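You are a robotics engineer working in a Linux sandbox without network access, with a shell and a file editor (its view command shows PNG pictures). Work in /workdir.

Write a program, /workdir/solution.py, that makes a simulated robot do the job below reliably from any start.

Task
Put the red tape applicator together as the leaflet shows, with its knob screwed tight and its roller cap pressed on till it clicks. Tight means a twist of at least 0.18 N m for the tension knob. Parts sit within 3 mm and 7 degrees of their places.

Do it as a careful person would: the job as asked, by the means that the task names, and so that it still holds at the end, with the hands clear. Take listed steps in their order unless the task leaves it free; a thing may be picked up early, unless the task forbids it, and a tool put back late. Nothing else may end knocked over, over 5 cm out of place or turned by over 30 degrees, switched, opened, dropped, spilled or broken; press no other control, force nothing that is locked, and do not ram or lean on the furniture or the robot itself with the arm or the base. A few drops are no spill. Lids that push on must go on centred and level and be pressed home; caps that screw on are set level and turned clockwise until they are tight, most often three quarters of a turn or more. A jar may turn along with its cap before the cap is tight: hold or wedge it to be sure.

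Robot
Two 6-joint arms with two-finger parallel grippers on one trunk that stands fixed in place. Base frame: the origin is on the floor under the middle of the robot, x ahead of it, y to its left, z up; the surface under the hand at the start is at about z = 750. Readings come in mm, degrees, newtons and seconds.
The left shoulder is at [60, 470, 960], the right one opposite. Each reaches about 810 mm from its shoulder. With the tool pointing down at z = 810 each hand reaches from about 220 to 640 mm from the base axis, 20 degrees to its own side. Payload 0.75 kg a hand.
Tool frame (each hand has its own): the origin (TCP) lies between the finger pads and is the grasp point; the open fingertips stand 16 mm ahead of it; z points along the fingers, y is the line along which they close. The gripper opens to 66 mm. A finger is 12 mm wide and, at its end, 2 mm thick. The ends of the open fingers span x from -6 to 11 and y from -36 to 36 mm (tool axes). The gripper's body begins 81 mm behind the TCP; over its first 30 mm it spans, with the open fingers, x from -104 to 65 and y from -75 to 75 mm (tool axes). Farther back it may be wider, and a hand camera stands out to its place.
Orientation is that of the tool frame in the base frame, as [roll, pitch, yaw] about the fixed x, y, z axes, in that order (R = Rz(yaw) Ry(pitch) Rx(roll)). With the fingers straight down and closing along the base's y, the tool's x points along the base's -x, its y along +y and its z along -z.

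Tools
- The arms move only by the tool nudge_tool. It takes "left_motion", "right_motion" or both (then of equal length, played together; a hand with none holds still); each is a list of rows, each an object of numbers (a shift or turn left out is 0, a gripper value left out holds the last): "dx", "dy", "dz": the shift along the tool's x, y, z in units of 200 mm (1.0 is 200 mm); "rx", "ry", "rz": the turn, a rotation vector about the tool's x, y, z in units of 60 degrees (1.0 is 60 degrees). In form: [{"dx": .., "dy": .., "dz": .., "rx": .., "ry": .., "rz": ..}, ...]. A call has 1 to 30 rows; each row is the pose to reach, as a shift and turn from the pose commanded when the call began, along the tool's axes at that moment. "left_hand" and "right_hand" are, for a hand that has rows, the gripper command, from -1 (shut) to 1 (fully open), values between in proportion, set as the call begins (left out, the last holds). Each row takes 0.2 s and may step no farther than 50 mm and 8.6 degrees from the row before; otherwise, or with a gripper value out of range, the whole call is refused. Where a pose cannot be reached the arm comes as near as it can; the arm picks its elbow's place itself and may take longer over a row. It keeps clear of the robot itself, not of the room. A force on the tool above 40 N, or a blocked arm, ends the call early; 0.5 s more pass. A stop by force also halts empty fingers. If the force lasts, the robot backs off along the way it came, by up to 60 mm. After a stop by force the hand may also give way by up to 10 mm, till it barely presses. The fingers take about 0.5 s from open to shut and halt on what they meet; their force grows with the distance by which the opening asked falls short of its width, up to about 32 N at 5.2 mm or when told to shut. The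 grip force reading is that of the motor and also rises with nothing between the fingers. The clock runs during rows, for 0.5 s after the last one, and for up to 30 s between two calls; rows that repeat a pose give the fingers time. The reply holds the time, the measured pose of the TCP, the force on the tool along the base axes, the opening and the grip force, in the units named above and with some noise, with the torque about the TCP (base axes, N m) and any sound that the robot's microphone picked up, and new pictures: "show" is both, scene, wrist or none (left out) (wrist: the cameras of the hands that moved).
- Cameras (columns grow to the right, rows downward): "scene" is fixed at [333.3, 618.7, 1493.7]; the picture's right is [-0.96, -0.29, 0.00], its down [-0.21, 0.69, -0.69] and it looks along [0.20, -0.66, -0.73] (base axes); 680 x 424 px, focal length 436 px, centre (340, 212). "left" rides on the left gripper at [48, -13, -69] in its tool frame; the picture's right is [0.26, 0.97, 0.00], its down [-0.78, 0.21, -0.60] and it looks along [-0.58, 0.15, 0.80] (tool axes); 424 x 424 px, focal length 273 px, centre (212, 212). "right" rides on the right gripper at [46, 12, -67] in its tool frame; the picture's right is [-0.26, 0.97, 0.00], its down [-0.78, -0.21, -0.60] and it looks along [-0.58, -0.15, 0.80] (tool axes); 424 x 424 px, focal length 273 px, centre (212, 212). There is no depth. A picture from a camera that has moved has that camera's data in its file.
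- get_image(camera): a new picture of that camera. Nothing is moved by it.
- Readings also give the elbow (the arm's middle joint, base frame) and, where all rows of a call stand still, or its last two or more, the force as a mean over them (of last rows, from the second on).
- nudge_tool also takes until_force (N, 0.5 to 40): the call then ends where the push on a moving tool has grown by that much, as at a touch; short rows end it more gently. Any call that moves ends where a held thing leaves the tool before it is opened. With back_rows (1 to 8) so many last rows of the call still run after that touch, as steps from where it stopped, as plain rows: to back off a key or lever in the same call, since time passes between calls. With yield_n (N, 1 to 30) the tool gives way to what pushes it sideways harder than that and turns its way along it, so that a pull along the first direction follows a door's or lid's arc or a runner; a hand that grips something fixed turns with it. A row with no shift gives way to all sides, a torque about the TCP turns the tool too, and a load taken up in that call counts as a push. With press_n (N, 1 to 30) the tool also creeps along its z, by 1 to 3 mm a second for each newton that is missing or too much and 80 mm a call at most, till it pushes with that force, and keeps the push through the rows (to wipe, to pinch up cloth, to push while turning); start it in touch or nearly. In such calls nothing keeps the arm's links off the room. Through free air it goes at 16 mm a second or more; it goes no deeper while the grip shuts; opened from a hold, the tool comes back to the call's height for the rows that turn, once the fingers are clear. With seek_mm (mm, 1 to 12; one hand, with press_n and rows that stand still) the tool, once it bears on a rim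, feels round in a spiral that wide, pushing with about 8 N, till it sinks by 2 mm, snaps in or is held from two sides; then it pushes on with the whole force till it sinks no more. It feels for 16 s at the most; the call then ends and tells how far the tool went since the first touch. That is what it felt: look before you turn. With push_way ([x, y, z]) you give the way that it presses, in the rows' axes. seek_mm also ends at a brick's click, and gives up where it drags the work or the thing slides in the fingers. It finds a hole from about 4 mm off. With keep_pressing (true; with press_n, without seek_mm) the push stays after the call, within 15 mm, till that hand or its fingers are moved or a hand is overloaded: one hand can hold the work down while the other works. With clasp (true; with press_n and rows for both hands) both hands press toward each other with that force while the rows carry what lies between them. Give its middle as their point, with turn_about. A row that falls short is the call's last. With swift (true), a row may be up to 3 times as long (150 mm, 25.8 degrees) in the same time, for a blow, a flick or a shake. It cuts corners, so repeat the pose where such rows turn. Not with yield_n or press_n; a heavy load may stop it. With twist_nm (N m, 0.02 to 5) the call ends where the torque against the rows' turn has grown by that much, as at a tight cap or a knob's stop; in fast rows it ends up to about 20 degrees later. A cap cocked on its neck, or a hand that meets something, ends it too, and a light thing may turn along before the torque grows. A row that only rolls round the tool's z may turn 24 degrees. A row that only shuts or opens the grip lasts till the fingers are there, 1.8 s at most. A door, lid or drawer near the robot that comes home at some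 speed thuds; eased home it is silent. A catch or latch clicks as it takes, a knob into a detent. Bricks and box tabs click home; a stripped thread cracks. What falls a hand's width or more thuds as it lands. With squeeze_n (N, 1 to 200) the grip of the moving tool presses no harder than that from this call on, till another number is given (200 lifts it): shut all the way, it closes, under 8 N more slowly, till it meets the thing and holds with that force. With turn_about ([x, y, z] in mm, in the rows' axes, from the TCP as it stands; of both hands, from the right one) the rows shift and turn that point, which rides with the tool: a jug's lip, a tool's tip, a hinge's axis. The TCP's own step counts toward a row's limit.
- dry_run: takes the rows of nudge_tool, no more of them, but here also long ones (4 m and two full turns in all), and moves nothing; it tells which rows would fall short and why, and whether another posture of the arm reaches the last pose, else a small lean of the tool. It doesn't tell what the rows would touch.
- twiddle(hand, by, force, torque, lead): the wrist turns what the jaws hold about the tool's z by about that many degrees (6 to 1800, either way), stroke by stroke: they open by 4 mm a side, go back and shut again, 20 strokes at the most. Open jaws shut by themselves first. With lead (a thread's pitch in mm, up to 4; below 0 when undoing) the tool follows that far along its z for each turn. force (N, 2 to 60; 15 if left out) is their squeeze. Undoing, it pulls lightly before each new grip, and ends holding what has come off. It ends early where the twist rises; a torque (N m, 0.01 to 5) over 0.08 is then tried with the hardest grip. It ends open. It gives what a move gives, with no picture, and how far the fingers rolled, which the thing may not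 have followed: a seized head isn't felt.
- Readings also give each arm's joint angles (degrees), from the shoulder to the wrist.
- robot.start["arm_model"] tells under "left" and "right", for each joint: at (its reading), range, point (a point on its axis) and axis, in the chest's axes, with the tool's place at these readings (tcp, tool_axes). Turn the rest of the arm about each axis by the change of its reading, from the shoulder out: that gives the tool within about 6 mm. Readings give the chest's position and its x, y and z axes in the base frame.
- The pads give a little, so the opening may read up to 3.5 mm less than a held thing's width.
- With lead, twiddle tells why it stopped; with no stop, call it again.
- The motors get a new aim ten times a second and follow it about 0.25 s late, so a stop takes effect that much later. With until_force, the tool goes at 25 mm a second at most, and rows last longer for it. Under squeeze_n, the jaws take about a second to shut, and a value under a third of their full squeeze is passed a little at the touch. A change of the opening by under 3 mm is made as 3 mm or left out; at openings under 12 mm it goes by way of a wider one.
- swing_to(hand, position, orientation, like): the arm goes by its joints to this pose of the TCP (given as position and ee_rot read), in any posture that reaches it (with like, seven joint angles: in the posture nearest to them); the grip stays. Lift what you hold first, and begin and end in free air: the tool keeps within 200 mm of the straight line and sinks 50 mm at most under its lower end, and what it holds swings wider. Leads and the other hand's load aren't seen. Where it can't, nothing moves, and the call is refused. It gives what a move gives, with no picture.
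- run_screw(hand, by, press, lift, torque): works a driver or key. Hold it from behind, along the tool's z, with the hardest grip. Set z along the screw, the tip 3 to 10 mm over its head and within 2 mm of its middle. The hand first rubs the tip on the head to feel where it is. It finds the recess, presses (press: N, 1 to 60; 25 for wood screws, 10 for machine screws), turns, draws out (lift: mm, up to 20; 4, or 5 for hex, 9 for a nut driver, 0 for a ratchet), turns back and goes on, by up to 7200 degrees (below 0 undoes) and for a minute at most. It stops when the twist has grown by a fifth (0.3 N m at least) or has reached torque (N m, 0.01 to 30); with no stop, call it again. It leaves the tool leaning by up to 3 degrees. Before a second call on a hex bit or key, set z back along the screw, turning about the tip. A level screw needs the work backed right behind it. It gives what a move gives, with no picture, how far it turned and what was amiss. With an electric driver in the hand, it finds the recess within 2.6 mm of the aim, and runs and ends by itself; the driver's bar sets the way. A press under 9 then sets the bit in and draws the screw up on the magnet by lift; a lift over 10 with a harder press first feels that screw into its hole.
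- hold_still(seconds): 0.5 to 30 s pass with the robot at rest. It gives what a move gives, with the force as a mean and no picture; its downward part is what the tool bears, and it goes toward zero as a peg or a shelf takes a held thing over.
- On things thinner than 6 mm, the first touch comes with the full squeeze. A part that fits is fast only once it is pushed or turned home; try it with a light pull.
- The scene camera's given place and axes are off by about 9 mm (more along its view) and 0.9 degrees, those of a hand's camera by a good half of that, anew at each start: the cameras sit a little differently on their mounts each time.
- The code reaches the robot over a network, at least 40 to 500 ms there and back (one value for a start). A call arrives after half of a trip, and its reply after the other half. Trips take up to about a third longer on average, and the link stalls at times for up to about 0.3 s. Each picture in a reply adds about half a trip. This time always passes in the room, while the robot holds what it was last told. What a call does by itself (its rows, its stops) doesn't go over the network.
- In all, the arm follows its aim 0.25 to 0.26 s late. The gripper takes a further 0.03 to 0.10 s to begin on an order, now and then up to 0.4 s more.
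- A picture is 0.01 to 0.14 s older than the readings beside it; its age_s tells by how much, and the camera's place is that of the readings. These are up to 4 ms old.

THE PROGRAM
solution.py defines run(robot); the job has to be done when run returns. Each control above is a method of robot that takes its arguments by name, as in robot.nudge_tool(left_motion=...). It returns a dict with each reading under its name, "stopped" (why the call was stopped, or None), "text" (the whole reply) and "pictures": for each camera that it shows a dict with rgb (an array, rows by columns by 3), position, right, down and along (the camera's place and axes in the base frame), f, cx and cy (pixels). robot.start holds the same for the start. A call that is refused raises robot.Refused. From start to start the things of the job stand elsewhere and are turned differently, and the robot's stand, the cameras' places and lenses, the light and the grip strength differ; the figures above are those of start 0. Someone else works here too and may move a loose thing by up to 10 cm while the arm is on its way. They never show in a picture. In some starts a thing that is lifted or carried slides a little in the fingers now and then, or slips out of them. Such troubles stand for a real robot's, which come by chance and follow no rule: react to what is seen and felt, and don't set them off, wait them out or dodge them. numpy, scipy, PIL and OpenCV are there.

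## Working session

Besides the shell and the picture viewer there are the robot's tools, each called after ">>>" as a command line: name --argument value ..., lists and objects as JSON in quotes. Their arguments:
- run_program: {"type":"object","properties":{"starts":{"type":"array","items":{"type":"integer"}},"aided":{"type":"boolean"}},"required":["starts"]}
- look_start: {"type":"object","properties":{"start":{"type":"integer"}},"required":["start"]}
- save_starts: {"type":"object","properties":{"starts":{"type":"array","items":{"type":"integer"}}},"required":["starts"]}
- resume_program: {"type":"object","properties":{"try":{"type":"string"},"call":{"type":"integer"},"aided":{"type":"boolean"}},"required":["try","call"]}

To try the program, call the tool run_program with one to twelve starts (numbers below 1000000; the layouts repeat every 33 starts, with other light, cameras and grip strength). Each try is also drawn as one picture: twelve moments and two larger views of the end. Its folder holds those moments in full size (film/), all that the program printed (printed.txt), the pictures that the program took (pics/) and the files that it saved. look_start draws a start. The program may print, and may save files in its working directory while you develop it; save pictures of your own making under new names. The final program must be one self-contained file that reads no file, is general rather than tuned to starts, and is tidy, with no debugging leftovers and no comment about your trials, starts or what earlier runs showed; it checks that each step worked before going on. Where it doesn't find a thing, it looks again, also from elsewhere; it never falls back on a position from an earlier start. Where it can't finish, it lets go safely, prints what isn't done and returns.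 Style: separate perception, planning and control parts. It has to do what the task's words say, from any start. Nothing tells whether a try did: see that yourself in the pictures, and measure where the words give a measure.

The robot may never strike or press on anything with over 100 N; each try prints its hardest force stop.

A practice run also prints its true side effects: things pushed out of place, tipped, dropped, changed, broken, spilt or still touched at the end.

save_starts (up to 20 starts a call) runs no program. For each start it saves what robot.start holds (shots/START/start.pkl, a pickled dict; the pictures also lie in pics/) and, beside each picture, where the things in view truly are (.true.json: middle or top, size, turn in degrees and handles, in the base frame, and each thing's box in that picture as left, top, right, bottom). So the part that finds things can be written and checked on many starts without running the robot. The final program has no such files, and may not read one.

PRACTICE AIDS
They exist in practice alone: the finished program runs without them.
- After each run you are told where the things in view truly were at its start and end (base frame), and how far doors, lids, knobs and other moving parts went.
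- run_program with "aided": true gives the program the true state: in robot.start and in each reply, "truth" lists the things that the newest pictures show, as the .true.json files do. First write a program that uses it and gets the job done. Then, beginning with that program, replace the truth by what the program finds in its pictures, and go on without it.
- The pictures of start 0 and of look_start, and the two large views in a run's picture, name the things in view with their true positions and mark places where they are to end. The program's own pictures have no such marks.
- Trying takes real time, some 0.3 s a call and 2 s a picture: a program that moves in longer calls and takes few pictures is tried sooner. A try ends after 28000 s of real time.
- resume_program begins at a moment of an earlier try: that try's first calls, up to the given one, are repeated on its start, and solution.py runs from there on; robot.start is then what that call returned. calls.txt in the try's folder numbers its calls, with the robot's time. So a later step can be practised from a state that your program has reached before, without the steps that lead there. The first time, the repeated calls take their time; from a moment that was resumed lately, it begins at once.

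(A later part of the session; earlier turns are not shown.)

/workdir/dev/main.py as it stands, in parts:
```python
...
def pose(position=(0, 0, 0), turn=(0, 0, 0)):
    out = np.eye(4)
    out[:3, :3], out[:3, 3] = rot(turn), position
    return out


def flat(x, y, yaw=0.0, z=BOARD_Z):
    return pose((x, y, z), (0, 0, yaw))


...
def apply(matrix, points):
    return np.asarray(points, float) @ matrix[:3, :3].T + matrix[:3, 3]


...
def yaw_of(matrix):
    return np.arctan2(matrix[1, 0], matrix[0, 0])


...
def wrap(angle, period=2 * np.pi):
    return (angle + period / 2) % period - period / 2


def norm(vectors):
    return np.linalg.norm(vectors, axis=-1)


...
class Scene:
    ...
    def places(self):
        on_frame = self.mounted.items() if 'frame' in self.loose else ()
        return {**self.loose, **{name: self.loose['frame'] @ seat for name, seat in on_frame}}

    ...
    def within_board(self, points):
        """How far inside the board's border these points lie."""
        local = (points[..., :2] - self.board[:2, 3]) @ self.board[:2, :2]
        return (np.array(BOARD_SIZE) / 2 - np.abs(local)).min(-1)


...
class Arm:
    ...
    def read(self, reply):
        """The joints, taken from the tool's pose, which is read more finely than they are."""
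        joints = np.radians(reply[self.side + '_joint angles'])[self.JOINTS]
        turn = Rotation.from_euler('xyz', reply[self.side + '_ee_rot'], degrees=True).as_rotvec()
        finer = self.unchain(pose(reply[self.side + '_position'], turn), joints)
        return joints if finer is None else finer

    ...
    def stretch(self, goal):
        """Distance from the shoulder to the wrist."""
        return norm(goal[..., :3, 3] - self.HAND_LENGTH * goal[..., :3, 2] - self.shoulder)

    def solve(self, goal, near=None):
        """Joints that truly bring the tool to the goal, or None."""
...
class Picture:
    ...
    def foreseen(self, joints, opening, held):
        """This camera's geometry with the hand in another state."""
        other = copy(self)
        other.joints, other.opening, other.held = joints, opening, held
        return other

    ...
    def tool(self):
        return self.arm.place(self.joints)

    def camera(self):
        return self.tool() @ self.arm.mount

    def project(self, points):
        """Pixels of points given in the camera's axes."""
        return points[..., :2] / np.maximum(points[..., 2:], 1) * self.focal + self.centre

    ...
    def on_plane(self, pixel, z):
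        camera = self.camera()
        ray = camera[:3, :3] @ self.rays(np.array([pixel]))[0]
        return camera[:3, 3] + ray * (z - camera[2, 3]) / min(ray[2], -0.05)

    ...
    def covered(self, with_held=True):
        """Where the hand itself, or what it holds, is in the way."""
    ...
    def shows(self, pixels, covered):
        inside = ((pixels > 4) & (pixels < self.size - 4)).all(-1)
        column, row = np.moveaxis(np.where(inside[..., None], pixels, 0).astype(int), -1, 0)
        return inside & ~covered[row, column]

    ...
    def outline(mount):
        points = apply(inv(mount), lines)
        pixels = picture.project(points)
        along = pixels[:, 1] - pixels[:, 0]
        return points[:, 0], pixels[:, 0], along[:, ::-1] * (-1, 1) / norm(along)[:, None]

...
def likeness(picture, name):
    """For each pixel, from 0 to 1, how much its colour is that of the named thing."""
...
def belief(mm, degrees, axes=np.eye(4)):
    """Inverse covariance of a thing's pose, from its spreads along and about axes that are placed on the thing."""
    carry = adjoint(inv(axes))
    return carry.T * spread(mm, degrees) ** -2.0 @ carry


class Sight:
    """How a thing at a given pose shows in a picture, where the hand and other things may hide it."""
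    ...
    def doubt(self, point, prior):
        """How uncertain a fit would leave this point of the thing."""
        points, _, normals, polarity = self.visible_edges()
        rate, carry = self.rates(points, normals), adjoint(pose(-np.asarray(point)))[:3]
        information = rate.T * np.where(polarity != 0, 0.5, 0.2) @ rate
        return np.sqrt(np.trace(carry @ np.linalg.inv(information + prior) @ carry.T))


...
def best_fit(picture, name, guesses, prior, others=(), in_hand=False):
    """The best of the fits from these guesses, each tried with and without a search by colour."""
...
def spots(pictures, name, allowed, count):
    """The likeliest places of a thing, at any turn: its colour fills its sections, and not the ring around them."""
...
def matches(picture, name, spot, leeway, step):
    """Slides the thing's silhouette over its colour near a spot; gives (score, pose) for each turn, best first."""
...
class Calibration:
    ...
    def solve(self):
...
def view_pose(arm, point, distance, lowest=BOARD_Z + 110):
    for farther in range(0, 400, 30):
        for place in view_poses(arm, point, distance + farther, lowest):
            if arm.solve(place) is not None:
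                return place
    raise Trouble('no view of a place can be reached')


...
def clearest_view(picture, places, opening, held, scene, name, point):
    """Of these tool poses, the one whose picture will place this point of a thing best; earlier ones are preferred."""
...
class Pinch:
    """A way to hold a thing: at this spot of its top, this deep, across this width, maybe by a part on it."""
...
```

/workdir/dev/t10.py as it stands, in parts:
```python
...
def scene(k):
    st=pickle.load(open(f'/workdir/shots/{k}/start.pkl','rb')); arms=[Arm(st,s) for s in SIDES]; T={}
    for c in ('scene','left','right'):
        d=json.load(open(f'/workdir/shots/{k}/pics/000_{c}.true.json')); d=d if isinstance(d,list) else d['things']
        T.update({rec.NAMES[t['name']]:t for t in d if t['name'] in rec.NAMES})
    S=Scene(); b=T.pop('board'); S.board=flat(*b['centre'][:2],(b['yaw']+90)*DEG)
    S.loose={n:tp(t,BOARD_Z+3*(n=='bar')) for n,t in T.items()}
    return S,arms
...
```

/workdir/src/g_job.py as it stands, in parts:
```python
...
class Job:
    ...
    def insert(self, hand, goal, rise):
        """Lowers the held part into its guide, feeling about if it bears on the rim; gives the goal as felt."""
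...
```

```bash
cd /workdir && cat > dev/ed.py <<'E'
class Ed:
    def __init__(s,name): s.p='/workdir/src/'+[f for f in __import__('os').listdir('/workdir/src') if f.startswith(name)][0]; s.s=open(s.p).read()
    def __enter__(s): return s
    def __exit__(s,t,*a):
        if t is None: open(s.p,'w').write(s.s)
    def __call__(s,a,b,n=1):
        assert s.s.count(a)==n,(s.s.count(a),a)
        s.s=s.s.replace(a,b)
    def block(s,start,end,new):
        assert s.s.count(start)==1,(s.s.count(start),start)
        i=s.s.index(start); j=s.s.index(end,i+1) if end else len(s.s)
        s.s=s.s[:i]+new+s.s[j:]
E
python3 - <<'E'
import sys; sys.path.insert(0,'dev')
from ed import Ed
with Ed('b') as r:
    r.block('    def places(self):','    def within_board','''    def places(self, **supposed):
        loose = {**self.loose, **supposed}
        on_frame = self.mounted.items() if 'frame' in loose else ()
        return {**loose, **{name: loose['frame'] @ seat for name, seat in on_frame}}

    def others(self, *names, **supposed):
        return [(name, place) for name, place in self.places(**supposed).items() if name not in (*names, *supposed)]

''')
    r("'grip': (NOTCH, 20.0, NOTCH_FLOOR)","'grip': (NOTCH, 22.3, NOTCH_FLOOR)")
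with Ed('d') as r:
    r('''    def __init__(self, picture, name, place, others=(), in_hand=False):
        self.picture, self.name, self.shape, self.place, self.others = picture, name, SHAPES[name], place, others
        self.camera, self.covered = picture.camera(), picture.covered(not in_hand)
''','''    def __init__(self, picture, scene, name, place):
        self.picture, self.scene, self.name, self.shape, self.place = picture, scene, name, SHAPES[name], place
        self.camera, self.covered = picture.camera(), picture.covered(but=name)
''')
    r("for name, place in self.others:","for name, place in self.scene.others(**{self.name: self.place}):")
    r("def covered(self, with_held=True):","def covered(self, but=None):")
    r("if with_held and self.held:","if self.held and self.held[0] != but:")
    r('''    def __init__(self, picture, name, guess, prior, others=(), coarse=(8, 6, 4, 3), in_hand=False):
        super().__init__(picture, name, guess, others, in_hand)
''','''    def __init__(self, picture, scene, name, guess, prior, coarse=(8, 6, 4, 3)):
        super().__init__(picture, scene, name, guess)
''')
    r('''    count: the outline's points in view; support: the share of them that lie on an edge of the picture;
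    agreement: that share of all edge points.
''','''    count: its edge points in view; agreement: the share of them that lie on an edge of the picture;
    support: that share of its outline.
''')
    r('''        self.count, self.agreement = int((polarity != 0).sum()), close.mean()
        self.support = close[polarity != 0].sum() / max(self.count, 1)
''','''        self.count, self.agreement = len(close), close.mean()
        self.support = (close[polarity != 0].sum() + self.agreement) / (np.count_nonzero(polarity) + 1)

    def holds(self, count, share):
        return self.count >= count and min(self.support, self.agreement) >= share
''')
    r.block('def best_fit(','GRID = ','''def best_fit(picture, scene, name, guess, prior):
    """The better of the fits from this guess with and without a search by colour."""
    fits = [Fit(picture, scene, name, guess, prior)]
    if not fits[0].holds(0, 0.85):
        fits.append(Fit(picture, scene, name, guess, prior, ()))
    return max(fits, key=lambda fit: fit.support + fit.agreement)


''')
    r.block('def matches(','class Calibration','''def matches(picture, scene, name, spot, leeway, step):
    """Slides the thing's silhouette over its colour near a spot; gives (score, pose) for each turn, best first."""
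    shape, back, clear = SHAPES[name], inv(picture.camera()), np.float32(~picture.covered())
    pad, found = 300, []
    like, clear = np.pad(likeness(picture, name) * clear, pad), np.pad(clear, pad)
    middle = np.array([*spot, BOARD_Z + shape.height / 4])
    pixel, scale = picture.project(apply(back, middle)), picture.focal / max(apply(back, middle)[2], 50)
    reach, band = int(leeway * scale) + 1, int(np.clip(0.2 * shape.radius, 4, 12) * scale) + 1
    layers = [(solid.corners, 1.0) for solid in shape.solids]
    if name == 'frame':
        layers += [(apply(seat, SHAPES[part].corners), 0.0) for part, seat in scene.mounted.items()]
    for yaw in np.arange(0, shape.period, step) if shape.period else [0]:
        seen = back @ flat(*spot, yaw)
        layers.sort(key=lambda layer: (layer[0][:, 2].max() > 5, -norm(apply(seen, layer[0].mean(0)))))
        clouds = [picture.project(apply(seen, corners)) for corners, _ in layers]
        low, high = np.vstack(clouds).min(0).astype(int) - band - 1, np.vstack(clouds).max(0).astype(int) + band + 2
        (x0, y0), (x1, y1) = low - reach + pad, high + reach + pad
        if min(x0, y0) < 0 or max(x1, y1) > len(like):
            continue
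        inside, whole = np.zeros((2, *(high - low)[::-1]), np.float32)
        for cloud, (_, value) in zip(clouds, layers):
            hull = cv2.convexHull(((cloud - 0.5 - low) * 8).astype(np.int32))
            cv2.fillConvexPoly(inside, hull, value, shift=3)
            cv2.fillConvexPoly(whole, hull, 1.0, shift=3)
        score = 0
        for sign, stamp in ((1, inside), (-1, cv2.dilate(whole, np.ones((2 * band + 1,) * 2)) - inside)):
            filled, shown = (cv2.matchTemplate(image[y0:y1, x0:x1], stamp, cv2.TM_CCORR) for image in (like, clear))
            score = score + sign * filled / (0.85 * shown + 0.15 * stamp.sum() + 1e-6)
        _, best, _, shift = cv2.minMaxLoc(score)
        found.append((best, flat(*picture.on_plane(pixel + shift - reach, middle[2])[:2], yaw)))
    return sorted(found, key=lambda entry: -entry[0])


def locate(picture, scene, name, spot, rough=False):
    """The best fit of a thing that stands near this spot, or None; rough is for an arm not yet calibrated."""
    shape, fits = SHAPES[name], []
    prior = belief(25, 7) if rough else belief((6, 6, 1.5), (0.4, 0.4, 8))
    coarse = (24, 18, 14, 12, 10, 8, 6, 5, 4, 3)[0 if rough else 3 if name == 'frame' else 7:]
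    tries, apart = (9, 5 * DEG) if name == 'hub' else (4, min(25 * DEG, shape.period / 4))
    for _, place in matches(picture, scene, name, spot, max(0.7 * shape.radius, 8), 30 * DEG)[:1]:
        spot = place[:2, 3]
    for score, place in matches(picture, scene, name, spot, max(0.3 * shape.radius, 5), 10 * DEG):
        fresh = all(abs(wrap(yaw_of(place) - yaw_of(fit.guess), shape.period)) > apart for fit in fits)
        if score > 0.25 and fresh and len(fits) < tries and all(fit.agreement < 0.9 for fit in fits):
            fits.append(Fit(picture, scene, name, place, prior, coarse))
            fits[-1].merit = score + fits[-1].support + 2 * fits[-1].agreement
    fits = [fit for fit in fits if (fit.holds(100, 0.68) if name == 'frame' else fit.count > 14 and fit.support > 0.55)]
    return max(fits, key=lambda fit: fit.merit, default=None)


def find_frame(picture, scene, guess=None):
    """The frame's fit, at the guess or wherever else in this picture it is, or None."""
    if guess is not None:
        fit = Fit(picture, scene, 'frame', guess, belief(6, 2), (12, 8, 6, 4, 3))
        if fit.holds(80, 0.72):
            return fit
    for spot in spots([picture], 'frame', np.ones(WORK_AREA.shape[:2], bool), 3):
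        fit = locate(picture, scene, 'frame', spot, rough=scene.board is None)
        if fit:
            return fit
    return None


def find_thing(pictures, scene, name):
    """The best fit of a thing in any of these pictures, or None."""
    allowed, fits = scene.within_board(WORK_AREA) > -25, []
    for other, place in scene.others(name, 'bar'):
        allowed &= norm(WORK_AREA - place[:2, 3]) > (30 if other in ('frame', 'grip') else SHAPES[other].radius)
    for spot in spots(pictures, name, allowed, 3):
        middle = np.array([*spot, BOARD_Z + SHAPES[name].height / 2])
        views = [p for p in pictures if p.shows(p.project(apply(inv(p.camera()), middle)), p.covered())]
        views.sort(key=lambda picture: norm(picture.camera()[:3, 3] - middle))
        fits += [locate(picture, scene, name, spot) for picture in views[:3]]
    return max(filter(None, fits), key=lambda fit: fit.merit, default=None)


''')
    r("        if min(fit.support, fit.agreement) < 0.7:\n","        if not fit.holds(0, 0.7):\n")
with Ed('e') as r:
    r.block('def clearest_view(','class Relief','''def views_near(arm, tool, point, lowest):
    """Poses headed like this one from which the point shows, each with a price for how far off it is."""
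    found = []
    for lean, distance, (right, down) in product((0, 15, 30, 45), (130, 170, 220),
                                                 ((0, -0.45), (-0.4, -0.3), (0.4, -0.3), (0, -0.1))):
        place = tool @ pose(turn=(0, lean * DEG, 0))
        ray = np.array([right, down, 1]) / norm((right, down, 1))
        place[:3, 3] = point - place[:3, :3] @ apply(arm.mount, distance * ray)
        if place[2, 3] > lowest and place[2, 0] > -0.2 and 230 < arm.stretch(place) < REACH:
            found.append((norm(place[:3, 3] - tool[:3, 3]) / 600 + lean / 250, place))
    return found


def clearest_views(picture, opening, held, scene, name, point, tool, lowest):
    """Tool poses near this one, in the order of how well their pictures will place this point of a thing."""
    options, place, prior = [], scene.places()[name], belief(3, (0.6, 0.6, 2))
    for price, view in views_near(picture.arm, tool, apply(place, point), lowest):
        joints = picture.arm.solve(view)
        if joints is not None:
            sight = Sight(picture.foreseen(joints, opening, held), scene, name, place)
            options.append((sight.doubt(point, prior) + price, view))
    if not options:
        return [view_pose(picture.arm, apply(place, point), 200, lowest)]
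    return [view for _, view in sorted(options, key=lambda option: option[0])]


''')
    r("z + (14.5 if name == 'grip' else 0)","z + (GRIP_DROP if name == 'grip' else 0)")
    r("RELEASE_PLAY = 10.0\n","RELEASE_PLAY = 10.0\nGRIP_DROP = 10.5\n")
    r("'grip': [Pinch(41.4, 12, 12.4)]","'grip': [Pinch(41.4, 10, 12.4)]")
E
grep -n "others\|find_frame\|best_fit\|locate\|find_thing\|clearest\|poses_around" src/g_job.py
```

```text
51:        for fit in filter(None, map(find_frame, pictures)):
58:            fit = find_thing(pictures, name, self.open_board(name), self.scene.others(name))
70:                fit = find_frame(hand.look(), self.scene.others('frame'), self.calibration.stands[-1])
85:        for other, place in self.scene.others(name, 'bar'):
98:            picture, others = hand.look(), self.scene.others(name)
100:                fit = find_frame(picture, self.scene.others(name), self.scene.loose[name])
102:                fit = find_thing([picture], name, self.open_board(name), others)
111:        fit = best_fit(picture, 'frame', [self.scene.loose['frame']], belief((3, 3, 1), (0.3, 0.3, 2)),
112:                       self.scene.others('frame'))
126:        fit = locate(picture, name, self.scene.loose[name][:2, 3], self.scene.others(name))
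137:        fit = best_fit(picture, name, [picture.tool() @ held], prior, in_hand=True)
237:        places = poses_around(hand.arm, over, over[2, 3] - seat[2, 3] + 105)
238:        self.go(hand, clearest_view(hand.picture, places, hand.opening, hand.held, self.scene, 'frame', guide))
315:        fit = best_fit(hand.look(), 'knob', [knob], belief((4, 4, 1), (0.5, 0.5, 6)))
330:        places = poses_around(hand.arm, hand.place, BOARD_Z + 150)
331:        self.go(hand, clearest_view(hand.picture, places, hand.opening, None, self.scene, 'frame', guide))
338:        fit = best_fit(picture, name, [seat], belief((2, 2, 3), (2, 2, 5)), self.scene.others(name))
```

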